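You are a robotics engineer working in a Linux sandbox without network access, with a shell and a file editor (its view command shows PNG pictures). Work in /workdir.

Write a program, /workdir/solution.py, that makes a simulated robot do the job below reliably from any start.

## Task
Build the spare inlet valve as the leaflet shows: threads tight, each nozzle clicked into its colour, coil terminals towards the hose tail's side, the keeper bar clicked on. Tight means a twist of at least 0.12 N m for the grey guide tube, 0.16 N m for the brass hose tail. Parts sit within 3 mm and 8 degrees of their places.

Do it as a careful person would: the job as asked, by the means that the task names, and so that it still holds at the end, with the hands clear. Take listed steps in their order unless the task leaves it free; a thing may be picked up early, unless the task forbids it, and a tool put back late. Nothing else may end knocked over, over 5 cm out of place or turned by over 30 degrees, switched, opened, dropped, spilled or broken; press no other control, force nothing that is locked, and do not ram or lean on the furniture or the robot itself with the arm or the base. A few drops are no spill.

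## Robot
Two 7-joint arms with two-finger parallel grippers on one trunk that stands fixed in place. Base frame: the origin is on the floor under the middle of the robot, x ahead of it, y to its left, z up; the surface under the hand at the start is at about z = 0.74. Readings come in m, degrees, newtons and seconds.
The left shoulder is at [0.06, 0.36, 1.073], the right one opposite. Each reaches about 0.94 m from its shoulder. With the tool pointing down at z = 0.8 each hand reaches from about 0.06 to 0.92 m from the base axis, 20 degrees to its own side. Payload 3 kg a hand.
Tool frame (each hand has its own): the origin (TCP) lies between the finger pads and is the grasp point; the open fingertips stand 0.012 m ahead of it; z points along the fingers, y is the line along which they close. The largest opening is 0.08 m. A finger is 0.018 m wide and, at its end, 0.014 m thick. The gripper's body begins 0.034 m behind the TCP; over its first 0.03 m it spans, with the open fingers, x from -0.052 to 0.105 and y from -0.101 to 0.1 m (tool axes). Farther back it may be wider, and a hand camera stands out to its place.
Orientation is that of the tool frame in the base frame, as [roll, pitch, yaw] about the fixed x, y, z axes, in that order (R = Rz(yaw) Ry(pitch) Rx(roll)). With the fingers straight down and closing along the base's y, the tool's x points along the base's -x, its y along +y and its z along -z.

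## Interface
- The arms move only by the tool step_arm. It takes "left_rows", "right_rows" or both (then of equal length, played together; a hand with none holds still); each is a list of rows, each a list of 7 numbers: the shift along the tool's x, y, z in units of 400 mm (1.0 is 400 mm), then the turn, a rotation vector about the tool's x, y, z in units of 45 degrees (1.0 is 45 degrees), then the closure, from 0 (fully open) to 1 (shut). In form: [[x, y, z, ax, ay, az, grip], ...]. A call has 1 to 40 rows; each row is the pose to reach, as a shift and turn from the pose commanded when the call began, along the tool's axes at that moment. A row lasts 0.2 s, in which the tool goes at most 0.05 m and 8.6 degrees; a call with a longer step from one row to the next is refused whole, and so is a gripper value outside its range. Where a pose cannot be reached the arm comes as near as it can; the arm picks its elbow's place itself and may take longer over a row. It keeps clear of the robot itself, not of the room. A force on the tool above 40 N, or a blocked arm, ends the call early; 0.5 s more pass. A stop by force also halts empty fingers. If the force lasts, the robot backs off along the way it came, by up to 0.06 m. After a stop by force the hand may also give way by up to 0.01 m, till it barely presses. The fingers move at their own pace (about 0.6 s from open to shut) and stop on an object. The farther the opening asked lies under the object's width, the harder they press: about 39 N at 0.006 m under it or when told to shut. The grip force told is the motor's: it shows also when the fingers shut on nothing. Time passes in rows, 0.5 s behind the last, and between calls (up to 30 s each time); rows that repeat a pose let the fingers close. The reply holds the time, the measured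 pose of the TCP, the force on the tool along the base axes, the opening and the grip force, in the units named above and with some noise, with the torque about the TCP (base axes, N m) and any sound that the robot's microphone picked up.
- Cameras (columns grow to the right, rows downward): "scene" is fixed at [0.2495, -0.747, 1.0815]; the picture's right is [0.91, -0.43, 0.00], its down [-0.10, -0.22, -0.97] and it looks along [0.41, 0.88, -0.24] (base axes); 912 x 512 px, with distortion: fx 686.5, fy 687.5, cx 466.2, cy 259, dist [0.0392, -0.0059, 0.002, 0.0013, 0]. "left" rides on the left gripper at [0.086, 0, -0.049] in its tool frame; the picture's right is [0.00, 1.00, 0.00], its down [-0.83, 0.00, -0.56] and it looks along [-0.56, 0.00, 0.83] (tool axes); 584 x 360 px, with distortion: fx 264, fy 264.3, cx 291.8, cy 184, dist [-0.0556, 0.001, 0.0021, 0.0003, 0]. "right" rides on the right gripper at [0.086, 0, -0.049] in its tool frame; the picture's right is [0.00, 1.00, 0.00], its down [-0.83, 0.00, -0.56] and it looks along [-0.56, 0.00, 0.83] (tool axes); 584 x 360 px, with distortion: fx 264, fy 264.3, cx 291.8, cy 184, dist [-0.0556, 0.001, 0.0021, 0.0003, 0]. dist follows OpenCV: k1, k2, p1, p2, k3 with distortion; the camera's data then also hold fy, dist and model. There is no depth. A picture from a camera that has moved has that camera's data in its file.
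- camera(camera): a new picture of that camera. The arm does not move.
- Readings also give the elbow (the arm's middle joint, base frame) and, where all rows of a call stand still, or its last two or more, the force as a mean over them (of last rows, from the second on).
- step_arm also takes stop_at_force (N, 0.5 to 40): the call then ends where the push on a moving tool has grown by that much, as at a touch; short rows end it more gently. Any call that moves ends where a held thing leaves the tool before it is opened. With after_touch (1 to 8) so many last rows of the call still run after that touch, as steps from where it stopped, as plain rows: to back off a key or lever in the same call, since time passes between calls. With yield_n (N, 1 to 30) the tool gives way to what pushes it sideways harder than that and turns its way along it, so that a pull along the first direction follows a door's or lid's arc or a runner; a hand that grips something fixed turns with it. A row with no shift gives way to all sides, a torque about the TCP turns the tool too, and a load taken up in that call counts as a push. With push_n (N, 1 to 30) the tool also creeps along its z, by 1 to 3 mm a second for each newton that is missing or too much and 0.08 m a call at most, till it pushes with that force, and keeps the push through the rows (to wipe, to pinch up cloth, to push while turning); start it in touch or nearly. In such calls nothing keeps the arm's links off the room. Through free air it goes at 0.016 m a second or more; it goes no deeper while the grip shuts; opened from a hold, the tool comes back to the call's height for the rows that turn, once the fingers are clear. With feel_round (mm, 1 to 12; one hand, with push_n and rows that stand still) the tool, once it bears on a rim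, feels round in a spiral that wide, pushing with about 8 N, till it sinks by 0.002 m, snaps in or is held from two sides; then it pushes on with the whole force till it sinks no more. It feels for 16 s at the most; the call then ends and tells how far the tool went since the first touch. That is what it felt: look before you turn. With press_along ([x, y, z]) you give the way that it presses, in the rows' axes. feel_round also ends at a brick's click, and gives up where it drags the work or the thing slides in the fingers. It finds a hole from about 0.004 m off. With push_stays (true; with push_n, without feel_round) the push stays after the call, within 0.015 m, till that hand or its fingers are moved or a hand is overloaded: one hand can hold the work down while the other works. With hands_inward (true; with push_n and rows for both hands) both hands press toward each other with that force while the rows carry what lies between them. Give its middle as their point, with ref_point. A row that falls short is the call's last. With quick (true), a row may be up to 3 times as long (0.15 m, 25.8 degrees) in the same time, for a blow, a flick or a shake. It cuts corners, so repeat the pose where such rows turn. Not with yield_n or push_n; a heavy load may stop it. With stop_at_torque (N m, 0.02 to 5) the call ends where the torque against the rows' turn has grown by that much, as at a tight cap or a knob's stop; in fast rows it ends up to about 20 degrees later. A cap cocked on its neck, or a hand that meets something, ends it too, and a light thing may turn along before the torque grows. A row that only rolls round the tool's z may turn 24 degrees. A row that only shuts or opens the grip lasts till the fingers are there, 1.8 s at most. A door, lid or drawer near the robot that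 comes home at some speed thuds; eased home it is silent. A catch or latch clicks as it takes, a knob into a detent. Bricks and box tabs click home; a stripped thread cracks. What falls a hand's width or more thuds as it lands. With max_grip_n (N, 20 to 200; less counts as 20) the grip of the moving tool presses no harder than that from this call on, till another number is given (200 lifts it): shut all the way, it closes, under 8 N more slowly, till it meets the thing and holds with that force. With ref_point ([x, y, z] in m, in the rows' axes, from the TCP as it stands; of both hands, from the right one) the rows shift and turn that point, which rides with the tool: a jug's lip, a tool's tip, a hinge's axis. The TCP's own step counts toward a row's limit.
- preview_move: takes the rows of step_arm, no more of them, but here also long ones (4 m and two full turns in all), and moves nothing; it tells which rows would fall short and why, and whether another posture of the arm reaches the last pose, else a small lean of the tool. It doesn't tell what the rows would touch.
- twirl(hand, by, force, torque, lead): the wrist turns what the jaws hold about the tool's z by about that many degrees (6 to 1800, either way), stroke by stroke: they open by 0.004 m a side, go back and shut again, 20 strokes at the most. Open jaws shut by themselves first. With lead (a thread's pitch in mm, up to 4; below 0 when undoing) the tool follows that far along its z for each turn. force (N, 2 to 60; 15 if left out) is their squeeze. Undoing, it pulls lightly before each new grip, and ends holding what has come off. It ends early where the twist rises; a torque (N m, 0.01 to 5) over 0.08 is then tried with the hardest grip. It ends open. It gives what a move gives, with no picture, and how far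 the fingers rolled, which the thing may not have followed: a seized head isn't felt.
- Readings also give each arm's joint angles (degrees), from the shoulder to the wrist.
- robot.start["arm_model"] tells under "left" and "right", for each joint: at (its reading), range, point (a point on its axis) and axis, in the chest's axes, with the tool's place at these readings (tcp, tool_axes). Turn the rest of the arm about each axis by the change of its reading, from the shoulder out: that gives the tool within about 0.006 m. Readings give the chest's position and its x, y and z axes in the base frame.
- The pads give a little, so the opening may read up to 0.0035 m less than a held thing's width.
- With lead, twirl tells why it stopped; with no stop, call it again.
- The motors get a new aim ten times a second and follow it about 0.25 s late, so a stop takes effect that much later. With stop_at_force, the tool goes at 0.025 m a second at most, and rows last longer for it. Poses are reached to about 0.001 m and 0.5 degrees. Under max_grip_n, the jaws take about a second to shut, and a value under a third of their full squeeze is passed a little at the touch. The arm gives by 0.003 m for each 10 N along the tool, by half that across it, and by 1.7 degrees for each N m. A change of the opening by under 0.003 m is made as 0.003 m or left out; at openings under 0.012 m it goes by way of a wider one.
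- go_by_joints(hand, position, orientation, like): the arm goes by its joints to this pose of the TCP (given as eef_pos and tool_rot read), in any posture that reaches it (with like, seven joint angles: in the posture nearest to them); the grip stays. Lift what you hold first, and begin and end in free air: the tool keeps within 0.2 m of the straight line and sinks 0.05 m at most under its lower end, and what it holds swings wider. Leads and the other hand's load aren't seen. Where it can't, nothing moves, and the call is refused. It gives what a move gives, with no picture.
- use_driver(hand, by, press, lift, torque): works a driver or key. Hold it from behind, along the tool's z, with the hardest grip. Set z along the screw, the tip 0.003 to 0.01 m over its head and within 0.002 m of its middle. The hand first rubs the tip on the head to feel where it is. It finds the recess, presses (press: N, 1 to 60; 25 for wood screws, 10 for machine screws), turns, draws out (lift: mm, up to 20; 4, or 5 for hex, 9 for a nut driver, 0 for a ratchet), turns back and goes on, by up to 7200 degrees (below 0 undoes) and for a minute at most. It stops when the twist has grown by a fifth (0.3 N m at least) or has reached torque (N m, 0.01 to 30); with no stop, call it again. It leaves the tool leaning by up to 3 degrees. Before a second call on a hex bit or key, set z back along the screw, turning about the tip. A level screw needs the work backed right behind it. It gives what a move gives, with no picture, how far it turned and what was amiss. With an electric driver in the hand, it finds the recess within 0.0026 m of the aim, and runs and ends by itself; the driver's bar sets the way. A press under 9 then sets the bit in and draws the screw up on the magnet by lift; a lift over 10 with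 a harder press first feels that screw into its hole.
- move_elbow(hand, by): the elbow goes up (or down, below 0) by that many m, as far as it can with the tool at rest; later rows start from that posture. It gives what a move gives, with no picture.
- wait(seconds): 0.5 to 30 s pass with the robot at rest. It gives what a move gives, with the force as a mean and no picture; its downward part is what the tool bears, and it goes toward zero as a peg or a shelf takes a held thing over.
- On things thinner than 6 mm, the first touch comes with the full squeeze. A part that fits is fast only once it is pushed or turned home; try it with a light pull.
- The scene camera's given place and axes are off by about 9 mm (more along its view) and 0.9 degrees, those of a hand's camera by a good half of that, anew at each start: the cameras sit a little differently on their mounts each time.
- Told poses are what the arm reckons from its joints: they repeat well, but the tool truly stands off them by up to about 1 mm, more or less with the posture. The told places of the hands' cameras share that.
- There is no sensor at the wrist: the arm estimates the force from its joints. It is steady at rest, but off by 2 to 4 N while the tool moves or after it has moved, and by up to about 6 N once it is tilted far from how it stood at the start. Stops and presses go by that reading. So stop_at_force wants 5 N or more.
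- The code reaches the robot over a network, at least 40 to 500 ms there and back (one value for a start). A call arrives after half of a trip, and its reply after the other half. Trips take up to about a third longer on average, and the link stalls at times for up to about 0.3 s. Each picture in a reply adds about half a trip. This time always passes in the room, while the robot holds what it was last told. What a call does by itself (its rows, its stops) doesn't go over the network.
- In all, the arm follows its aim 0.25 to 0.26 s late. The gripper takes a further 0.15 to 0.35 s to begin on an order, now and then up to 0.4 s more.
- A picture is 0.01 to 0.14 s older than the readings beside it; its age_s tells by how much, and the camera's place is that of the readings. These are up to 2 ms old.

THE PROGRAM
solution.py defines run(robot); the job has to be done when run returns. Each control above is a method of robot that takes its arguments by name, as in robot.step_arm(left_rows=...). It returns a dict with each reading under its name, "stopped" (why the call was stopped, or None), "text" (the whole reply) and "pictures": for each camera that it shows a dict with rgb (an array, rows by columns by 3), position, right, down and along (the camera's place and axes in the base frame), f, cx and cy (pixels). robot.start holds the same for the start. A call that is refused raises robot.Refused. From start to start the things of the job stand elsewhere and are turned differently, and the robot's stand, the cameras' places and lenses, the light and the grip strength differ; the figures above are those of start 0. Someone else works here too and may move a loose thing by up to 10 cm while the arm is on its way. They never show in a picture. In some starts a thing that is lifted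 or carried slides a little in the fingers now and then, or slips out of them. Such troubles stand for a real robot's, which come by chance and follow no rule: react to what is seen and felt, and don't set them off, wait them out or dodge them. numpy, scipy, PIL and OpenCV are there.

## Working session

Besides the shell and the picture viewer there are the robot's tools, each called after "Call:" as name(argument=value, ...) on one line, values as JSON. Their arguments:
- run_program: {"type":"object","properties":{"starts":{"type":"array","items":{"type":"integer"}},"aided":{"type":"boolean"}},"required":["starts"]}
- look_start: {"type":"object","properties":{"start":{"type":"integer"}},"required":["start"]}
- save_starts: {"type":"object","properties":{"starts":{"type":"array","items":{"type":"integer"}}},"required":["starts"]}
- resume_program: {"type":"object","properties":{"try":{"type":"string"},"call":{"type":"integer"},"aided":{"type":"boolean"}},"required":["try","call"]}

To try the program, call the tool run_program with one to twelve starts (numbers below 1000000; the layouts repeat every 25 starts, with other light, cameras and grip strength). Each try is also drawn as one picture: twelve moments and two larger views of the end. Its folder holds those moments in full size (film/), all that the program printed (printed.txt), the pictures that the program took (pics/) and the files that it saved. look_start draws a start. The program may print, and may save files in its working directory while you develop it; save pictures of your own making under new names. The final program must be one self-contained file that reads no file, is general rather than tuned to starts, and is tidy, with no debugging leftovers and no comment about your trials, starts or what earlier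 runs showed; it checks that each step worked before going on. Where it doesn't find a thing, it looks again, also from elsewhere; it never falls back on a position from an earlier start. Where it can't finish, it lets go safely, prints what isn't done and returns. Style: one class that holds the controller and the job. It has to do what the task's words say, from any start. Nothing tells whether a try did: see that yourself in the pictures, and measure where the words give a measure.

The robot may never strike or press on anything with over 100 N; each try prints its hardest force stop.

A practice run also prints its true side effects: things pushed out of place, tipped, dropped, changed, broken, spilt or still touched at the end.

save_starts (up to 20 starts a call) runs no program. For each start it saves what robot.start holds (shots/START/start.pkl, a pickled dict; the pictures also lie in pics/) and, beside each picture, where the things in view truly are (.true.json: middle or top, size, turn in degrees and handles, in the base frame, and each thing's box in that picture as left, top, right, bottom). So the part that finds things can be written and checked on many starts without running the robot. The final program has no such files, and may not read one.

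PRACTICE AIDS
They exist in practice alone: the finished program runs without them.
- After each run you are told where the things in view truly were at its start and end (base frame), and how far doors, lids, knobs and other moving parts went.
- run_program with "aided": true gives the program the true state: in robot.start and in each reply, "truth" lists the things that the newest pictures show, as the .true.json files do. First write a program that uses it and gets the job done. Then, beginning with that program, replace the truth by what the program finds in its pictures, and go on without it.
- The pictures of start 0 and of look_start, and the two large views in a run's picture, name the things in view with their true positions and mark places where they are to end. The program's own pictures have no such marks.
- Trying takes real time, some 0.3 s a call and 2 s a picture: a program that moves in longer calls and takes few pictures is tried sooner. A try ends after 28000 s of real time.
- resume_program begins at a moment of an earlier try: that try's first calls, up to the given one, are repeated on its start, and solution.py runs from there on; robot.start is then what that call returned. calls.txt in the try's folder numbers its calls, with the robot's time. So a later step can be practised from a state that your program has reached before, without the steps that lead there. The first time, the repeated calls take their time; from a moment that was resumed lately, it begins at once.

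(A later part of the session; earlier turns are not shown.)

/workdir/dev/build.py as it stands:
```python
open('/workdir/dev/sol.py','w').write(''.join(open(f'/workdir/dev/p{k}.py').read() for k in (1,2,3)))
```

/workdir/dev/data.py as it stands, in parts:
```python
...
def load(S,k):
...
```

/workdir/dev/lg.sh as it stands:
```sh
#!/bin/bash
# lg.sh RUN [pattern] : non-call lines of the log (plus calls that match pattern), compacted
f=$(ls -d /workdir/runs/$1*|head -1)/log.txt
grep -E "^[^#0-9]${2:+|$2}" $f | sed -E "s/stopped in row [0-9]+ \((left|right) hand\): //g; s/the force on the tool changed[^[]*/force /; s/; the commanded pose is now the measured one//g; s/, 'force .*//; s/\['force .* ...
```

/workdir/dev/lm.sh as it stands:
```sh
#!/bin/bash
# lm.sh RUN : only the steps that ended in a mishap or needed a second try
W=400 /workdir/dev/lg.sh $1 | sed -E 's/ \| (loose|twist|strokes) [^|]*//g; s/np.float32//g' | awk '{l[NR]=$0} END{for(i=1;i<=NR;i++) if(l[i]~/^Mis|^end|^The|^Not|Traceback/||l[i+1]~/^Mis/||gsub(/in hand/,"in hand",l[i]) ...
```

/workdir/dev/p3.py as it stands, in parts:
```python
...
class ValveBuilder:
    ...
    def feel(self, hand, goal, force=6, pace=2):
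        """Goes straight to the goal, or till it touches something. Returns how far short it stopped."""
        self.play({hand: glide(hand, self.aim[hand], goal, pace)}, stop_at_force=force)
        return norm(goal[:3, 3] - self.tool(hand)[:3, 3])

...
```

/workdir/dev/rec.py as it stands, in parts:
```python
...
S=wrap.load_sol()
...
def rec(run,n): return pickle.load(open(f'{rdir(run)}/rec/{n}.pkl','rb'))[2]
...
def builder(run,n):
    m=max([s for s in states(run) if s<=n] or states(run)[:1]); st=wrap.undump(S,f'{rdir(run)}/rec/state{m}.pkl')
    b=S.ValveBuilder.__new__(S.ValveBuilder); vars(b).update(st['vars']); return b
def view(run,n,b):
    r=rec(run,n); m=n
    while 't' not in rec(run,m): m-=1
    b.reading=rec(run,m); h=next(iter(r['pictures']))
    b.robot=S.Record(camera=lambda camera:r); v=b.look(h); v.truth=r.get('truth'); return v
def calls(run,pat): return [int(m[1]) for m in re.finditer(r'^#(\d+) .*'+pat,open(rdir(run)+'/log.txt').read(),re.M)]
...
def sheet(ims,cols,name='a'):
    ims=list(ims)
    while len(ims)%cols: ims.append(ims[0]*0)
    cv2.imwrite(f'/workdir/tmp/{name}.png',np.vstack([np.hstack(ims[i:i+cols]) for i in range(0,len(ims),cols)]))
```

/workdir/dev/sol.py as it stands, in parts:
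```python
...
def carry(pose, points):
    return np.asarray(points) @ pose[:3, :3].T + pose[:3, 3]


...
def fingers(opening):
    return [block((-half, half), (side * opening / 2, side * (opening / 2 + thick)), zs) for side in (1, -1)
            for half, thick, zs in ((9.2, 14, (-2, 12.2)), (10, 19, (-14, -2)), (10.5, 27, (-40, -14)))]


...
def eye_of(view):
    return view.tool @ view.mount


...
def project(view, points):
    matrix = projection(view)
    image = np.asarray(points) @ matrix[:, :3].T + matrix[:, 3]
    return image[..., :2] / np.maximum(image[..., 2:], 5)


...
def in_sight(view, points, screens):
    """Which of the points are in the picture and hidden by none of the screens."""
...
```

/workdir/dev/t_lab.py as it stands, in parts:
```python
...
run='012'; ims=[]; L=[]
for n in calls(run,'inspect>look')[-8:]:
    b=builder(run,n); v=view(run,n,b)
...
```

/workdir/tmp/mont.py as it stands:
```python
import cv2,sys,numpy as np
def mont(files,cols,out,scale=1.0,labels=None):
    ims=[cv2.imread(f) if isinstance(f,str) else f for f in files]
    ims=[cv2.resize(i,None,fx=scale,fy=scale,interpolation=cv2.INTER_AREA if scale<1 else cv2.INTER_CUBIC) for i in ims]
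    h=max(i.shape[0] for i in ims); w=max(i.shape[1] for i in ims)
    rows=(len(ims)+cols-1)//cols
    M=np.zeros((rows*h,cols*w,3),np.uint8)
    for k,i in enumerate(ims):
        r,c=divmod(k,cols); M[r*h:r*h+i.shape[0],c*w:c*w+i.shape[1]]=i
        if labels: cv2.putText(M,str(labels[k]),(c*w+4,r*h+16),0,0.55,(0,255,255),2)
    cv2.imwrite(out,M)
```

```bash
cd /workdir; for k in 3 6; do echo "--- $k"; dev/lm.sh 015_start$k; done; echo; W=400 dev/lg.sh 015_start4 | head -12 | cut -c1-420; grep -E "^#(485|486|584|585|605|606) " runs/015_start2/log.txt | cut -c1-150
```

```text
--- 3
= guide tube state245 | inspect 0.9 0.5 [1.0 -0.1 0.0 -0.7 0.8 0.5] [] | route guide tube [615.9 407.8 773.4] 119.9 0.2 left handover seat | handover [738.7 169.8 828.2] [-8.2 -1.5 -0.3 -0.1 0.9 -0.1] 0.8 0.16 | in hand [0.1 0.0 8.7 0.0 2.6 0] 0.9 0.22 | foot 40.0 28.5 | foot 31.0 28.5 | in hand [1.1 0.1 -0.5 0.1 0.9 0] 0.9 0.22 | foot 32.8 28.5 | foot 25.8 28.5 | foot 25.8 24.3| loose 360 [0.0 0.0]| loose 720 [0.0 0.1]| twist 1080 [0.1 0.3 0.2]
= red nozzle state556 | inspect 0.9 0.5 [-2.4 1.5 -0.3 3.4 1.7 0.1] [] | route green nozzle [553.7 -28.0 758.0] 90.5 4.3 left handover seat | handover [716.5 -70.4 809.3] [0.7 0.4 -0.3 0.0 0.4 0.4] 0.9 0.5 | in hand [-0.2 0.0 -0.6 0.0 1.1 0] 0.9 0.36 | foot 30.1 31 | in hand [-0.2 -0.0 -1.3 -0.0 -0.4 0] 0.8 0.38 | foot 42.7 31 | foot 38.2 31 | in hand [-0.2 -0.0 0.3 -0.0 1.5 0] 0.8 0.31 | foot 44.2 31 | foot 30.3 31
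Mishap: the green nozzle did not go into its seat. | MISHAP at 623 | missing []
= red nozzle state653 | inspect 0.9 0.6 [0.1 -3.8 0.5 6.0 4.2 18.8] [] | route red nozzle [513.1 252.3 759.0] 93.3 4.2 left handover seat | handover [578.6 319.6 801.8] [1.2 0.1 -0.5 -0.0 -1.8 -0.7] 0.9 0.48 | in hand [-0.5 -0.0 -0.8 0 -0.6 0] 0.9 0.47 | foot 22.9 31 | in hand [-0.4 -0.0 -0.2 0 -0.9 0] 0.9 0.46 | foot 22.5 31 | in hand [-0.5 -0.0 0.5 0 0.6 0] 0.9 0.52 | foot 22.1 31
Mishap: the red nozzle did not go into its seat. | MISHAP at 739 | missing []
= red nozzle state757 | inspect 0.9 0.4 [0.4 0.3 -0.0 0 0 90.5] [] | route red nozzle [521.7 248.8 750.8] 0.0 0.8 left seat | in hand [-0.7 -0.0 -0.0 -0.0 -2.1 0] 0.9 0.35 | foot 22.8 31 | in hand [-0.7 -0.0 -0.0 -0.0 -2.2 0] 0.9 0.39 | foot 22.0 31 | in hand [-0.7 0.0 0.3 -0.0 -0.4 0] 0.9 0.47 | foot 22.3 31
Mishap: the red nozzle did not go into its seat. | MISHAP at 829 | missing []
= red nozzle state846 | inspect 0.9 0.4 [0.4 0.5 -0.0 0 0 0.0] [] | route red nozzle [522.2 250.9 750.8] 0.0 1.0 left seat | in hand [-0.6 0.0 0.2 -0.0 -1.8 0] 0.8 0.39 | foot 22.0 31 | in hand [-0.6 0.1 0.1 -0.0 -1.8 0] 0.9 0.4 | foot 22.5 31 | in hand [-0.6 0.1 0.3 0 -0.2 0] 0.9 0.51 | foot 22.4 31
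Mishap: the red nozzle did not go into its seat. | MISHAP at 918 | missing ['red nozzle'] | missing ['red nozzle'] | missing ['red nozzle']
= red nozzle state989 | inspect 0.9 0.6 [-0.1 0.2 0.8 -0.7 -8.7 59.2] [] | route green nozzle [582.1 -73.6 784.8] 10.4 9.5 right seat
Mishap: the right hand did not get where it was sent (the force on the tool passed its limit at 118 N (the readings are from after the stop)). | MISHAP at 998
end 998 2022.7 3160.91
--- 6
= yellow nozzle state468 | inspect 0.9 0.4 [0.5 -0.8 -0.3 0 -0.9 0.8] [] | route yellow nozzle [563.1 -246.4 758.9] 92.0 3.9 left handover seat | handover [767.4 -121.7 815.0] [-0.5 0.0 0.2 0.1 -0.9 0.9] 0.9 0.53
Mishap: the left hand did not get where it was sent (None). | MISHAP at 487 | missing []
= yellow nozzle state507 | inspect 0.9 0.5 [0.0 -0.0 0 0 0 149.9] [] | route yellow nozzle [601.6 -140.1 751.2] 0.0 0.9 right seat | in hand [-0.7 0.0 0.0 0 -2.4 0] 0.9 0.35 | foot 22.8 31 | in hand [-0.7 0.0 0.1 0.0 -2.2 0] 0.9 0.37 | foot 22.4 31 | in hand [-0.7 0 0.1 -0.0 -1.0 0] 0.9 0.43 | foot 22.0 31
Mishap: the yellow nozzle did not go into its seat. | MISHAP at 579 | missing []
= yellow nozzle state596 | inspect 0.9 0.6 [0.1 -0.1 -0.0 0 0 89.9] [] | route yellow nozzle [600.7 -140.9 751.2] 0.0 0.9 right seat | in hand [-0.1 -0.0 -1.6 -0.0 -3.6 0] 0.8 0.47 | foot 21.6 31 | in hand [-0.7 0.0 1.0 0.0 -2.8 0] 0.9 0.33 | foot 22.1 31 | in hand [-0.6 -0.0 0.3 0.0 -0.3 0] 0.9 0.45 | foot 23.1 31
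Mishap: the yellow nozzle did not go into its seat. | MISHAP at 668 | missing []
= yellow nozzle state685 | inspect 0.9 0.5 [0.5 -0.2 -0.0 0 0 -89.9] [] | route yellow nozzle [602.2 -141.1 751.2] 0.0 0.9 right seat | in hand [-0.6 0.0 -1.1 -0.0 -3.2 0] 0.8 0.36 | foot 22.5 31 | in hand [-0.2 0.1 -0.4 0.0 -2.4 0] 0.8 0.38 | foot 22.4 31 | in hand [-0.2 0.1 -0.0 -0.0 -1.5 0] 0.8 0.48 | foot 22.4 31
Mishap: the yellow nozzle did not go into its seat. | MISHAP at 758 | missing []
= yellow nozzle state775 | inspect 0.9 0.6 [0.0 -0.1 0 0 0 -0.0] [] | route yellow nozzle [602.5 -140.6 751.2] 0.0 0.9 right seat | in hand [-0.5 0.1 -0.8 0.0 -1.8 0] 0.8 0.33 | foot 22.1 31 | in hand [-0.4 0.0 0.0 0.0 -1.3 0] 0.8 0.32 | foot 22.1 31 | in hand [-0.5 -0.0 0.0 -0.0 -1.1 0] 0.8 0.27 | foot 24.5 31
Mishap: the yellow nozzle did not go into its seat. | MISHAP at 847
end 847 1726.2 2565.93

 | leaflet 50.91 | body right [657.0 -39.6 751.1] 0.56 | body left [657.8 -39.8 751.0] 0.48 | [0.7 0.9 0.8 0.8] [0 0 0 0.] | missing []
= strainer state26 | inspect 0.9 0.4 [0.0 0.1 0.0 0 0 -0.0] [] | route strainer [500.7 99.1 751.0] 0.0 0.5 left seat | in hand [-0.4 0.1 -0.5 0.0 -1.1 0] 0.9 0.41 | foot 21.9 22 | foot 21.9 22
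review body [0.3 0.1 0.1] 0.53 | stra [-0.1 0.2 -1.2 0.2 0.4 0] 0.7 0.54
= hose tail state44 | inspect 0.8 0.3 [0.9 -0.1 0.0 0 0 -90.5] [] | route hose tail [547.1 289.9 740.0] 0.0 0.7 left seat | in hand [-0.2 -0.1 -1.0 -0.0 0.1 0] 0.9 0.3 | foot 36.5 29 | foot 30.4 29 | foot 30.4 23.3 | strokes left 180 0.0 | loose 720 [0.0 0.0] | loose 900 [0.0 0.0] | loose 1080 [0.1 0.1] | twist 1260 [0.3 0.1 -0.0] | twist 1440 [0.2 0.2 -0.0]
review body [-0.0 0.0 -0.1] 0.55 | hose [-0.4 -0.0 -0.0 0.2 0.7 0] 0.7 0.38
= plunger state118 | inspect 0.9 0.5 [0.9 -0.3 0.0 0 0 0.0] [] | route plunger [760.1 34.0 751.1] 0.0 0.3 left seat | in hand [0.1 0.0 -1.3 0 -0.1 0] 0.9 0.39 | foot 28.9 28 | foot 28.9 28
= plunger state130 | inspect 0.9 0.4 [0.4 -0.1 -0.0 0 0 0.2] [] | route plunger [653.9 126.0 751.0] 0.0 0.2 left seat | in hand [0.3 0.0 -0.2 0.0 0.7 0] 0.9 0.43 | foot 28.4 28 | foot 28.4 28
= plunger state142 | inspect 0.9 0.4 [0.3 -0.2 -0.0 0 0 0] [] | route plunger [721.8 130.8 751.0] 0.0 0.2 left seat | in hand [0.3 -0.1 -0.2 -0.0 0.6 0] 1.0 0.46 | foot 28.0 28 | foot 28.0 28
= plunger state154 | inspect 0.9 0.6 [-0.2 -0.0 0.4 -0.7 -0.9 1.0] [] | route plunger [467.3 7.4 751.4] 106.2 0.1 right handover seat | handover [717.4 141.4 820.0] [1.4 -0.2 1.2 0.1 -1.6 0.7] 0.9 0.43 | in hand [0 -0.0 -0.2 -0.0 -0.6 0] 1.0 0.41 | foot 30.2 28 | foot 28.3 28 | foot 28.3 28
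review body [0.2 0.1 0.0] 0.2 | plun [-0.5 0.8 -0.6 2.2 1.6 0] 0.7 0.39 | plun [0.1 -0.4 0.5 -0.1 -1.4 0] 0.0 0.21
Mishap: the plunger does not sit right. | MISHAP at 188 | missing []
= plunger state203 | inspect 0.9 0.3 [-0.4 -1.8 -0.5 -14.9 8.9 6.0] [] | route plunger [663.8 39.1 799.9] 84.0 1.4 left handover seat
#485 t978 reach_for>move>follow R[2] 621.8,-371.3,780.2 F0,1,0 Tz0.10 w12.0/0
#486 t980 transfer>reach_for>feel R[7] 622.7,-371.7,762.6 F-0,3,0 Tz0.07 w12.0/0 {'stop_at_force': 8} STOP stopped in row 6 (right hand): the force on
#584 t1158 reach_for>move>follow R[2] 626.5,-369.1,781.9 F0,1,0 Tz0.03 w11.8/0
#585 t1160 transfer>reach_for>feel R[8] 623.1,-370.6,764.3 F1,3,-0 Tz0.22 w11.8/0 {'stop_at_force': 8} STOP stopped in row 7 (right hand): the force o
#605 t1203 reach_for>move>follow R[2] 637.6,-371.8,780.5 F0,1,0 Tz-0.04 w30.0/0
#606 t1205 transfer>reach_for>feel R[7] 638.5,-371.4,763.2 F-0,1,-0 Tz-0.08 w30.0/0 {'stop_at_force': 8} STOP stopped in row 7 (right hand): the force
```

```bash
cd /workdir; c(){ sed -n "/^#$2 /,/^#$3 /p" runs/015_start$1/log.txt | grep '^#' | sed -E "s/stopped in row ([0-9]+) \((left|right) hand\): the force on the tool changed[^[]*/r\1 /; s/'stop_at_force': //; s/\['force .*//; s/[a-z_]+>([a-z_]+>[a-z_]+)/\1/" | cut -c1-${4:-125}; }; declare -f c > dev/c.sh; c 4 168 188; echo; c 6 477 490; echo; c 3 580 604
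```

```text
#168 hand_over>look cam left
#169 t372 move>follow L[5] 718.3,184.6,852.2 F1,1,-1 Tz-0.25 w17.6/0
#170 t374 reach_for>feel L[7] 717.8,163.0,834.7 F2,0,1 Tz-0.37 w17.6/0 {8}
#171 t375 close_on>grip L[1] 717.8,162.8,835.0 F1,1,0 Tz-0.28 w6.7/43
#172 t376 let_go>grip R[1] 717.4,139.6,821.5 F-2,-1,2 Tz-0.54 w26.3/0
#173 t378 move>follow R[4] 716.9,73.3,880.0 F5,13,8 Tz0.21 w26.3/0
#174 t379 move>follow R[1] 717.0,73.2,879.8 F5,12,8 Tz0.24 w26.3/0
#175 t384 travel>follow R[21] 479.2,-469.7,958.7 F0,1,-0 Tz-0.14 w26.3/0
#176 t392 travel>follow L[40] 658.4,-117.6,823.9 F-1,1,-0 Tz0.03 w6.7/43
#177 look_at_held>look cam left
#178 t394 move>follow L[2] 658.4,-117.6,823.8 F-1,1,-0 Tz0.06 w6.7/43
#179 t396 insert>feel L[11] 658.4,-117.8,808.5 F1,-0,1 Tz0.14 w6.7/43 {6} STOP r10 
#180 t413 insert>feel_round L[3] 660.2,-118.0,806.8 F1,-1,5 Tz0.09 w6.7/44 {'push_n': 8, 'feel_round': 4} ['the left tool wen
#181 t415 insert>feel L[2] 659.9,-117.5,806.6 F-1,0,1 Tz0.02 w6.7/43 {6} STOP r2 
#182 t416 let_go>grip L[1] 658.9,-117.0,806.8 F-0,1,0 Tz0.09 w14.8/0
#183 t418 travel>follow L[10] 632.3,-39.8,880.3 F-1,1,2 Tz0.22 w80.1/0
#184 tour>look cam left
#185 t422 travel>follow L[15] 612.6,-59.8,879.7 F-1,1,-1 Tz0.19 w80.1/0
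#186 tour>look cam left
#187 t426 travel>follow L[12] 632.5,-59.5,880.7 F-0,3,1 Tz0.07 w80.1/0
#188 tour>look cam left

#477 t1090 travel>follow R[17] 726.5,-216.2,893.1 F-3,2,4 Tz-0.02 w33.8/0
#478 t1091 move>follow R[3] 726.8,-177.0,861.3 F-3,2,2 Tz-0.10 w33.8/0
#479 hand_over>look cam right
#480 t1093 move>follow R[4] 806.6,-178.0,861.2 F-4,3,3 Tz-0.17 w33.8/0
#481 hand_over>look cam right
#482 t1095 move>follow R[5] 766.4,-160.8,848.2 F-2,0,2 Tz-0.07 w23.8/0
#483 t1098 reach_for>feel R[8] 767.5,-139.0,829.4 F-2,2,3 Tz-0.13 w23.8/0 {8}
#484 t1099 close_on>grip R[1] 767.5,-139.2,829.4 F-2,2,3 Tz-0.14 w12.5/45
#485 t1100 let_go>grip L[1] 767.9,-114.0,817.4 F-0,-0,-1 Tz0.13 w13.5/0
#486 t1102 move>follow L[4] 767.0,-50.6,879.0 F5,-14,6 Tz-0.35 w13.5/0
#487 t1103 move>follow L[1] 766.8,-50.1,879.2 F6,-13,6 Tz-0.48 w13.5/0
#488 t1105 clear_hands>feel L[7] 768.2,-20.2,901.6 F5,-6,6 Tz-0.37 w13.5/0 {20}
#489 t1110 travel>follow L[22] 480.4,469.9,961.1 F-0,-2,1 Tz0.17 w13.5/0 ['heard: thud']
#490 t1115 travel>follow R[20] 602.3,-140.6,785.7 F-1,0,1 Tz0.15 w12.5/44

#580 look_at_held>look cam right
#581 t1236 move>follow R[2] 617.0,83.6,818.4 F0,-1,1 Tz0.10 w12.8/35
#582 t1239 insert>feel R[12] 618.4,83.8,803.2 F0,-3,1 Tz0.32 w12.6/35 {6} STOP r11 
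#583 t1240 insert>click R[1] 618.1,83.7,803.2 F2,-2,2 Tz0.31 w12.6/35
#584 t1241 insert>click R[1] 618.2,83.8,803.2 F-1,-4,6 Tz0.31 w12.6/35
#585 t1242 insert>click R[1] 618.2,83.8,803.1 F-2,-5,8 Tz0.31 w12.6/35
#586 t1242 insert>click R[1] 618.2,83.8,802.9 F-2,-5,9 Tz0.32 w12.6/35
#587 t1243 insert>click R[1] 618.0,83.8,802.3 F-4,-4,12 Tz0.21 w12.6/35
#588 t1244 insert>click R[1] 618.0,83.8,802.2 F-4,-4,14 Tz0.21 w12.6/35
#589 t1245 insert>click R[1] 618.5,83.7,800.9 F-4,-4,16 Tz0.18 w12.6/35
#590 t1246 insert>click R[1] 618.8,83.8,800.5 F-6,-7,18 Tz0.18 w12.5/35
#591 t1246 insert>click R[1] 618.7,83.9,800.0 F-4,-6,19 Tz0.16 w12.5/34
#592 t1247 insert>click R[1] 618.7,83.9,799.7 F-5,-7,21 Tz0.13 w12.5/36
#593 t1248 insert>click R[1] 619.0,84.1,797.4 F-5,-7,20 Tz0.22 w12.5/35
#594 t1249 insert>click R[1] 619.0,84.1,797.3 F-3,-3,22 Tz0.18 w12.5/35
#595 t1250 insert>click R[1] 619.0,84.1,797.3 F-4,-4,24 Tz0.19 w12.5/35
#596 t1250 insert>click R[1] 619.0,84.1,797.3 F-2,-3,27 Tz0.19 w12.5/35
#597 t1251 insert>click R[1] 619.0,84.1,797.2 F-3,-4,29 Tz0.19 w12.5/35
#598 t1252 insert>click R[1] 619.0,84.1,797.2 F-1,-4,32 Tz0.20 w12.5/35
#599 t1254 insert>click R[5] 618.7,84.0,797.4 F1,1,3 Tz0.15 w12.5/35
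#600 t1255 move>follow R[6] 618.0,83.2,816.2 F1,-4,-4 Tz0.08 w12.6/35
#601 look_at_held>look cam right
#602 t1257 move>follow R[2] 617.5,82.9,815.9 F0,-4,-3 Tz0.06 w12.6/35
#603 t1258 insert>feel R[12] 617.0,83.2,814.5 F1,-2,-3 Tz0.12 w12.6/35 {6} STOP r4 
#604 t1265 insert>feel_round R[3] 615.6,82.7,810.3 F0,-1,2 Tz-0.06 w12.6/35 {'push_n': 8, 'feel_round': 4} STOP stopped in ro
```

```bash
cd /workdir
cat > dev/c.sh <<'E'
#!/bin/bash
sed -n "/^#$2 /,/^#$3 /p" /workdir/runs/$1/log.txt | grep '^#' | sed -E "s/stopped in row ([0-9]+) \((left|right) hand\): the force on the tool changed[^[]*/r\1 /; s/'stop_at_force': //; s/\['force .*//; s/[a-z_]+>([a-z_]+>[a-z_]+)/\1/" | cut -c1-${4:-125}
E
chmod +x dev/c.sh; cd dev; cat > t_x.py <<'E'
from rec import *
print(rec('015_start3',593)['text'][-300:].replace('\n',' | '))
for n in (486,585,606): r=rec('015_start2',n); print(r['right_tool_rot'],r['right_joint angles'])
print(rec('015_start2',486)['text'][:330])
ims=[]
def full(run,n): return cv2.putText(np.ascontiguousarray(np.array(next(iter(rec(run,n)['pictures'].values()))['rgb'])[...,::-1]),f'{run} {n}',(3,14),0,.5,(0,255,255),1)
c=[n for n in calls('015_start3','hand_over>look') if n>245][:2]
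ims=[full('015_start4',186),full('015_start2',max(n for n in calls('015_start2','inspect>look') if n<486))]+[full('015_start3',n) for n in c]
sheet(ims,2)
E
python3 t_x.py
```

```text
force: 34.7 | right_joint angles: [49.7, 49.0, -12.7, 88.9, 10.6, 39.3, 28.6] | right_elbow: [0.2618, -0.1499, 1.2199] | right joints allow a turn about the tool's z of: [110.0, -270.0] | chest position: [-0.0008, -0.0001, 1.0731] | chest axes: [[1.0, 0.0, 0.0005], [0.0, 1.0, 0.0002], [-0.0005, -0.0002, 1.0]]
[179.9, 0.2, -151.4] [-4.4, 34.1, 2.8, 122.4, -3.6, 23.5, -27.4]
[180.0, -10.2, -151.8] [-9.7, 36.6, 9.2, 115.0, -16.9, 39.0, -15.9]
[-179.8, 0.1, -59.8] [-29.8, 40.2, 26.6, 117.2, -34.5, 30.2, -98.2]
t: 979.7
left_eef_pos: [0.4792, 0.4701, 0.9581]
left_tool_rot: [179.9, -0.3, 180.0]
left_contact_force: [-1.5, -0.3, 0.2]
left_torque: [-0.25, -0.39, 0.16]
left_gripper_width: 0.0208
left_finger_force: 0.0
left_joint angles: [10.5, -10.3, -25.6, 147.7, -6.9, 42.1, -9.5]
left_elbow: [0.0831, 0.392, 1.397]
right_eef_pos: [0.6227, 
```

View /workdir/tmp/a.png

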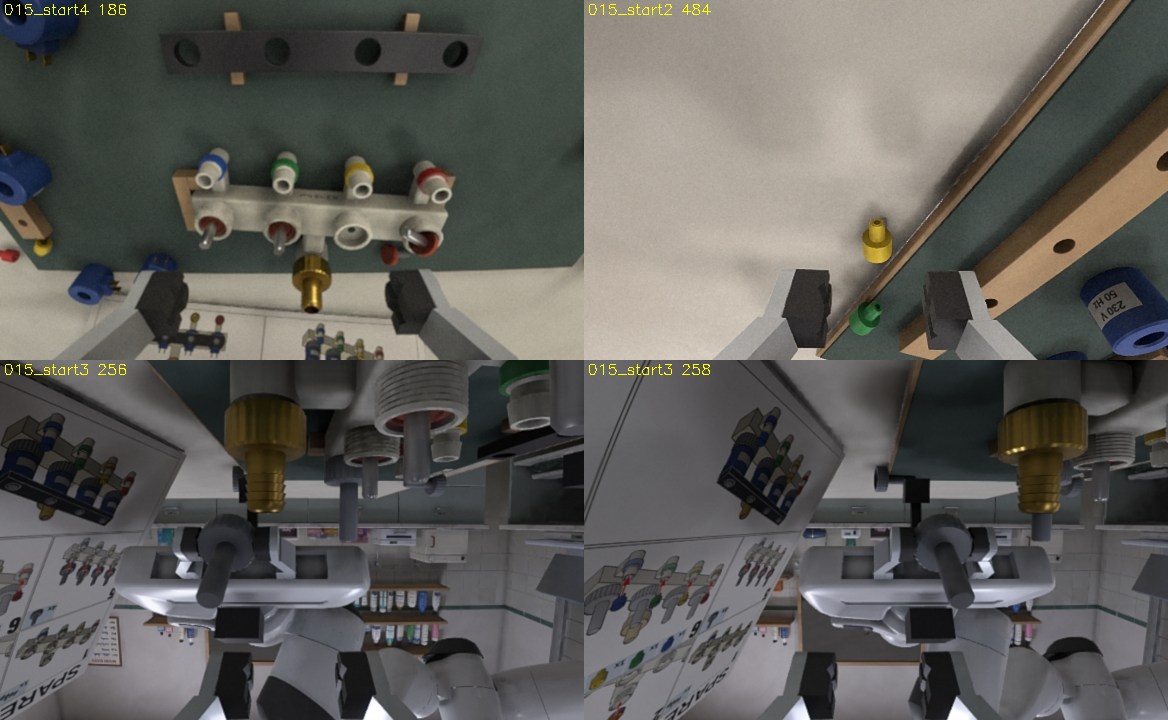

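```bash
cd /workdir/dev; cat > t_x.py <<'E'
from rec import *
T={}
for run in ('015_start1','015_start0'):
  for n in calls(run,' cam ')[-30:]:
    for t in rec(run,n).get('truth') or []: T[t['name']]=t
for k,t in T.items(): print(k,{a:b for a,b in t.items() if a not in('name','box','boxes')})
E
python3 t_x.py | cut -c1-220
```

```text
diaphragm plunger {'centre': [0.708, 0.085, 0.792], 'size': [0.02, 0.02, 0.027], 'yaw': 3.0, 'tilt': 0, 'foot_top_z': [0.779, 0.806]}
blue solenoid coil {'centre': [0.715, 0.033, 0.805], 'size': [0.033, 0.047, 0.03], 'yaw': -91.0, 'tilt': 0, 'foot_top_z': [0.79, 0.82]}
orange inlet strainer {'centre': [0.76, 0.059, 0.787], 'size': [0.02, 0.02, 0.028], 'yaw': 42.0, 'tilt': 0, 'foot_top_z': [0.773, 0.801]}
grey guide tube {'centre': [0.708, -0.018, 0.803], 'size': [0.036, 0.036, 0.056], 'yaw': -38.0, 'tilt': 0, 'foot_top_z': [0.775, 0.831]}
red flow nozzle {'centre': [0.668, 0.137, 0.786], 'size': [0.014, 0.014, 0.02], 'yaw': 146.0, 'tilt': 1, 'foot_top_z': [0.776, 0.797]}
yellow flow nozzle {'centre': [0.668, 0.085, 0.787], 'size': [0.014, 0.014, 0.02], 'yaw': 1.0, 'tilt': 0, 'foot_top_z': [0.777, 0.797]}
green flow nozzle {'centre': [0.668, 0.033, 0.787], 'size': [0.014, 0.014, 0.02], 'yaw': 1.0, 'tilt': 2, 'foot_top_z': [0.776, 0.797]}
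```

```bash
cd /workdir/dev; cat > t_x.py <<'E'
from rec import *
# measure the board's outer edge in close views (calibrated), by fitting a block's top rim and foot
from data import dims
items=[]
for run in ('015_start2','015_start0','015_start6'):
  it=[]
  for n in calls(run,'inspect>look'):
    b=builder(run,n); v=view(run,n,b)
    for side in (1,-1):
      e=S.carry(S.inv(b.body)@S.eye_of(v),[0,0,0])
      if abs(e[1]-side*307)<130:
        ys=np.arange(296,324,.25); xs=np.arange(-140,90,2.)
        P=np.stack(np.meshgrid(xs,side*ys,[0.]),-1).reshape(-1,3); W=S.carry(b.body,P)
        ok=S.in_sight(v,W,[(S.fingers(v.opening),v.tool)]).reshape(len(ys),-1).all(0)&(abs(xs-e[0])<110)
        if ok.sum()>15 and e[1]*side<312:
            px=np.float32(S.project(v,W)).reshape(len(ys),-1,2)[:,ok]
            prof=np.median(cv2.remap(v.rgb,np.ascontiguousarray(px),None,cv2.INTER_LINEAR),1); g=S.norm(np.gradient(prof,axis=0),axis=1)
            pk=[k for k in range(1,len(g)-1) if g[k]>g[k-1] and g[k]>=g[k+1] and g[k]>.3*g.max()]
            print(run,n,side,e.round(),[(ys[k],tuple(prof[k+5 if k+5<len(ys) else k].astype(int))) for k in pk])
E
python3 t_x.py | sed 's/np.[a-z0-9]*//g; s/[()]//g' | cut -c1-170 | head -24; grep -l "work board" ../shots/*/pics/*.true.json | head -1; python3 - <<'E'
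import json,glob
for f in glob.glob('/workdir/shots/*/pics/*.true.json')+glob.glob('/workdir/runs/*/pics/*.true.json'):
    d=json.load(open(f)); d=d if isinstance(d,list) else d.get('things',[])
    t=[x for x in d if 'board' in x['name'] or 'body' in x['name'] or 'bar' in x['name']]
    if len(t)>2: print([(x['name'],x['size'],x['centre']) for x in t]); break
E
```

```text
015_start2 49 1 [-208.  235.  127.] [296.75, 102, 83, 43, 299.75, 99, 79, 45, 301.5, 81, 68, 47, 303.5, 46, 51, 44, 307.0, 111, 98, 83, 309.0, 138, 137, 130]
015_start2 121 1 [-37. 234. 119.] [306.5, 134, 117, 98, 308.5, 158, 157, 150]
015_start2 187 1 [-65. 297. 130.] [306.5, 163, 140, 112, 309.5, 156, 155, 150]
015_start2 189 1 [-76. 189. 141.] [306.25, 169, 157, 138, 307.75, 186, 182, 172]
015_start2 246 1 [-146.  257.  142.] [306.75, 149, 129, 103, 309.0, 150, 150, 144]
015_start2 301 1 [ 52. 260. 120.] [306.5, 118, 99, 75, 308.75, 125, 124, 118]
015_start2 581 -1 [ -76. -273.  100.] [307.25, 144, 116, 88, 309.75, 132, 125, 116, 312.0, 171, 163, 152]
015_start0 48 1 [-147.  230.  118.] [306.0, 104, 95, 78, 307.0, 117, 112, 104, 308.25, 127, 129, 127]
015_start0 162 1 [-130.  273.  119.] [306.25, 123, 108, 89, 308.75, 123, 127, 128]
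015_start0 164 1 [-117.  179.  132.] [305.75, 125, 123, 116]
015_start0 221 1 [-141.  310.  122.] [306.75, 118, 103, 83, 309.75, 110, 115, 116]
015_start0 223 1 [-200.  235.  133.] [305.75, 130, 119, 103, 308.0, 136, 140, 139]
015_start0 288 1 [-20. 311. 120.] [307.5, 109, 96, 78, 310.5, 101, 105, 105]
015_start0 290 1 [-79. 235. 133.] [306.0, 139, 127, 108, 308.5, 148, 152, 152]
015_start0 429 -1 [ -15. -269.  109.] [306.75, 99, 91, 76, 309.25, 90, 97, 100, 311.75, 109, 118, 122]
015_start0 547 -1 [-199. -287.  117.] [307.5, 103, 93, 77, 310.5, 94, 101, 103, 313.75, 121, 130, 134]
015_start0 549 -1 [-103. -199.  102.] [307.0, 122, 125, 123, 308.0, 137, 145, 146]
015_start0 631 -1 [-161. -199.  119.] [306.0, 72, 70, 66, 307.25, 86, 87, 85]
015_start6 28 1 [-204.  269.  124.] [306.75, 115, 100, 85, 309.25, 113, 113, 114]
015_start6 48 1 [-156.  215.  126.] [307.25, 111, 105, 97, 308.25, 122, 120, 117]
015_start6 133 1 [-162.  220.  117.] [306.75, 128, 116, 104, 308.5, 142, 142, 141]
015_start6 161 1 [-87. 280. 127.] [297.0, 56, 61, 67, 307.25, 85, 84, 77, 309.75, 90, 94, 102]
015_start6 359 1 [ 30. 260.  90.] [308.5, 92, 77, 61, 310.5, 98, 98, 96]
015_start6 470 -1 [-201. -206.   89.] [307.5, 57, 54, 34, 308.75, 64, 54, 33, 310.75, 76, 69, 35, 311.5, 79, 68, 34, 313.0, 86, 74, 30, 315.0, 90, 79, 35, 315.5, 91, 79, 
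```

```bash
cd /workdir; dev/c.sh 015_start0 666 683 120; grep -A14 "route keeper" runs/015_start2/log.txt | grep -E "foot|click|feel" | cut -c1-130;  grep -E "insert>click" runs/015_start2/log.txt | tail -8 | cut -c1-130; dev/c.sh 015_start3 994 998 120; for k in 0 2 3 6; do grep -c "heard" runs/015_start$k/log.txt; grep -o "heard[^']*" runs/015_start$k/log.txt | sort | uniq -c | tr '\n' ' '; done
```

```text
#666 t1381 move>follow R[2] 585.0,59.8,798.6 F1,0,-0 Tz-0.03 w48.7/0
#667 t1383 reach_for>feel R[8] 585.2,59.8,770.1 F0,0,-0 Tz0.00 w48.7/0 {8}
#668 t1384 close_on>grip R[1] 584.9,59.9,770.2 F0,1,0 Tz-0.14 w21.2/39
#669 t1388 travel>follow R[17] 708.2,59.4,853.3 F-0,0,-1 Tz-0.02 w21.2/39
#670 look_at_held>look cam right
#671 t1390 move>follow R[2] 708.2,59.3,853.4 F-0,0,-1 Tz-0.04 w21.2/39
#672 t1393 insert>feel R[13] 708.2,59.1,832.5 F1,-1,-1 Tz0.04 w21.2/39 {6} STOP r13 
#673 t1394 insert>click R[1] 708.2,59.1,832.6 F0,-1,2 Tz0.06 w21.2/39
#674 t1395 insert>click R[1] 708.2,59.2,832.4 F0,-1,4 Tz0.08 w21.2/38
#675 t1395 insert>click R[1] 708.3,59.2,832.3 F-0,-2,6 Tz0.05 w21.2/39
#676 t1396 insert>click R[1] 708.5,59.2,832.2 F-2,-3,9 Tz0.05 w21.2/39
#677 t1397 insert>click R[1] 708.6,59.3,832.1 F-3,-4,11 Tz0.04 w21.2/39
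#678 t1398 insert>click R[1] 708.3,59.2,832.1 F-0,-2,12 Tz0.03 w21.2/39
#679 t1398 insert>click R[1] 708.1,58.7,831.0 F-2,-3,13 Tz0.13 w21.2/39 ['heard: snap']
#680 t1399 insert>click R[2] 708.1,58.7,831.0 F1,0,3 Tz0.11 w21.2/39
#681 t1401 let_go>grip R[1] 708.1,58.7,831.0 F-0,-0,-1 Tz0.07 w29.0/0
#682 t1403 travel>follow R[6] 682.9,59.0,878.7 F1,0,-0 Tz-0.18 w79.5/0
#683 tour>look cam right
#748 t1525 transfer>reach_for>feel L[7] 534.8,-39.4,770.0 F-0,0,0 Tz0.18 w48.7/0 {'stop_at_force': 8}
#753 t1534 transfer>insert>feel L[13] 657.4,-39.0,836.5 F-0,-1,1 Tz0.24 w21.1/32 {'stop_at_force': 6}
foot 66.68 74
#754 t1535 transfer>insert>click L[1] 657.4,-39.2,835.3 F-1,-0,1 Tz0.24 w21.1/32
#755 t1536 transfer>insert>click L[1] 657.3,-39.2,833.4 F-1,-1,1 Tz0.21 w21.1/32
#756 t1537 transfer>insert>click L[1] 657.5,-39.2,833.2 F-1,-0,3 Tz0.23 w21.1/32
#757 t1538 transfer>insert>click L[1] 657.7,-39.4,833.1 F-1,-0,5 Tz0.22 w21.1/32
#758 t1538 transfer>insert>click L[1] 657.9,-39.5,832.8 F-2,-1,8 Tz0.22 w21.1/32
#756 t1537 transfer>insert>click L[1] 657.5,-39.2,833.2 F-1,-0,3 Tz0.23 w21.1/32
#757 t1538 transfer>insert>click L[1] 657.7,-39.4,833.1 F-1,-0,5 Tz0.22 w21.1/32
#758 t1538 transfer>insert>click L[1] 657.9,-39.5,832.8 F-2,-1,8 Tz0.22 w21.1/32
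#759 t1539 transfer>insert>click L[1] 657.8,-39.3,832.8 F-1,-1,10 Tz0.22 w21.1/32
#760 t1540 transfer>insert>click L[1] 657.8,-39.3,832.7 F-2,-0,13 Tz0.22 w21.1/32
#761 t1540 transfer>insert>click L[1] 658.0,-39.4,832.6 F-2,0,14 Tz0.22 w21.1/32
#762 t1541 transfer>insert>click L[1] 657.9,-39.2,831.8 F1,-1,15 Tz0.23 w21.1/32 ['heard: snap']
#763 t1542 transfer>insert>click L[3] 657.9,-39.2,831.8 F-1,0,4 Tz0.22 w21.1/33
#994 t2014 travel>follow R[8] 565.1,-67.8,842.1 F-1,-3,-1 Tz0.22 w23.5/0
#995 t2015 move>follow R[2] 569.6,-70.5,831.8 F0,-0,-1 Tz0.16 w23.5/0
#996 t2018 reach_for>feel R[8] 580.4,-76.3,806.8 F1,-1,-3 Tz0.19 w23.5/0 {8}
#997 t2019 close_on>grip R[1] 580.4,-76.5,806.8 F2,-2,-4 Tz0.18 w12.6/35
#998 t2023 travel>follow R[25] 562.6,30.2,796.4 F2,-2,-2 Tz0.19 w13.1/35 STOP stopped in row 18 (right hand): the force 
5
      5 heard: snap 5
      5 heard: snap 3
      3 heard: snap 2
      1 heard: snap       1 heard: thud 
```

```bash
cd /workdir; for k in 1 2 3 6; do grep -E "^(strokes|loose|twist)" runs/015_start$k/log.txt | sed -E 's/0\.([0-9][0-9]?)/.\1/g; s/ +/ /g; s/(loose|twist) //; s/\[ /[/; s/ \]/]/' | tr '\n' ' ' | sed 's/strokes/\n/g' | head -6; done; grep -B6 "foot 66.68" runs/015_start2/log.txt | grep "in hand"; for k in 0 1 2 3 4 6; do grep -E "^handover" runs/015_start$k/log.txt | sed -E 's/^handover \[[^]]*\] //; s/ +/ /g' | awk '$NF<0.3'; done
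```

```text
 right 135 15.0 675 [.02 .16] 810 [0. 0.] 945 [-.02 0.] 1080 [.15 .05] 1215 [.35 .14] 1350 [.37 .11 .17] 
 left 180 .0 360 [-.03 0.] 540 [.01 0.] 720 [.25 -.02] 900 [.17 .08] 1080 [.24 .22 .25] 
 right 180 .0 360 [-.01 -.02] 540 [0. .02] 720 [-.01 .06] 900 [.15 .26] 1080 [.16 .27 .2] 
 right 180 .0 360 [-.02 -.03] 540 [.02 .04] 720 [.18 .12] 900 [.21 .15] 1080 [.27 .19 .27] 
 right 180 .0 360 [.07 .01] 540 [.01 .01] 720 [.2 .09] 900 [.21 .19] 1080 [.26 .21 .11] 

 left 180 .0 720 [.02 .02] 900 [.01 0.] 1080 [.03 .05] 1260 [.12 .07 .25] 1440 [.26 .11 .46] 
 left 180 .0 360 [.02 .02] 540 [.03 .01] 720 [.21 .06] 900 [.07 .17] 1080 [.22 .18 .24] 
 left 180 .0 360 [.01 0.] 540 [0. .02] 720 [.09 .2] 900 [.18 .33] 1080 [.13 .16 .16] 
 right 180 .0 360 [.01 0.] 540 [-.01 .02] 720 [.16 .16] 900 [.2 .14] 1080 [.21 .14 .3] 
 right 180 .0 360 [.01 .02] 540 [.01 .03] 720 [.16 .1] 900 [.25 .17] 1080 [.17 .17 .31] 
 left 180 .0 720 [0. -.05] 900 [.02 .11] 1080 [.13 .15] 1260 [.22 .08 .02] 1440 [.21 .16 .06] 
 left 180 .0 360 [.04 0.] 540 [.03 .01] 720 [.1 .14] 900 [.26 .18] 1080 [.12 .3 .22] 
 right 180 .0 360 [.02 .01] 540 [-.01 .03] 720 [.07 .17] 900 [.04 .32] 1080 [.19 .35 .21] 
 right 180 .0 360 [0. .01] 540 [.01 .02] 720 [.17 .06] 900 [.16 .19] 1080 [.24 .18 .35] 
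 right 180 .0 360 [0. .01] 540 [0. .01] 720 [.12 .19] 900 [.17 .34] 1080 [.19 .23 .04] 
 left 180 .0 720 [.07 .05] 900 [.03 .06] 1080 [.06 .32] 1260 [.01 .33 .29] 
 left 180 .0 360 [0. .04] 540 [.02 -.02] 720 [.11 .16] 900 [.1 .21] 1080 [.27 .36 .26] 
 right 180 .0 360 [.01 .01] 540 [0. .01] 720 [.01 .19] 900 [.21 .43] 1080 [.2 .36 .3] 
 left 180 .0 360 [.03 .04] 540 [.02 .02] 720 [.21 -.05] 900 [.19 .23] 1080 [.2 .23 .36] 
 right 180 .0 360 [.05 -.01] 540 [.09 .03] 720 [.09 .14] 900 [.1 .39] 1080 [.09 .35 .31] in hand [-0.6   0.02  7.86  0.   -0.9   0.08] 0.99 0.23
[-7.66 0.74 -2.64 -0.11 0.94 -0.53] 0.8 0.12
[-7.25 0.56 1.24 0.08 -0.52 0.31] 0.57 0.16
[-7.85 0.44 6.48 0.02 -0.05 0.07] 0.74 0.23
[-8.22 -1.5 -0.38 -0.11 0.9 -0.19] 0.87 0.16
[-7.24 -1.37 -3.79 -0.12 0.74 -0.43] 0.86 0.14
[-7.68 -1.11 1.89 -0.45 0.05 -1.21] 0.82 0.14
```

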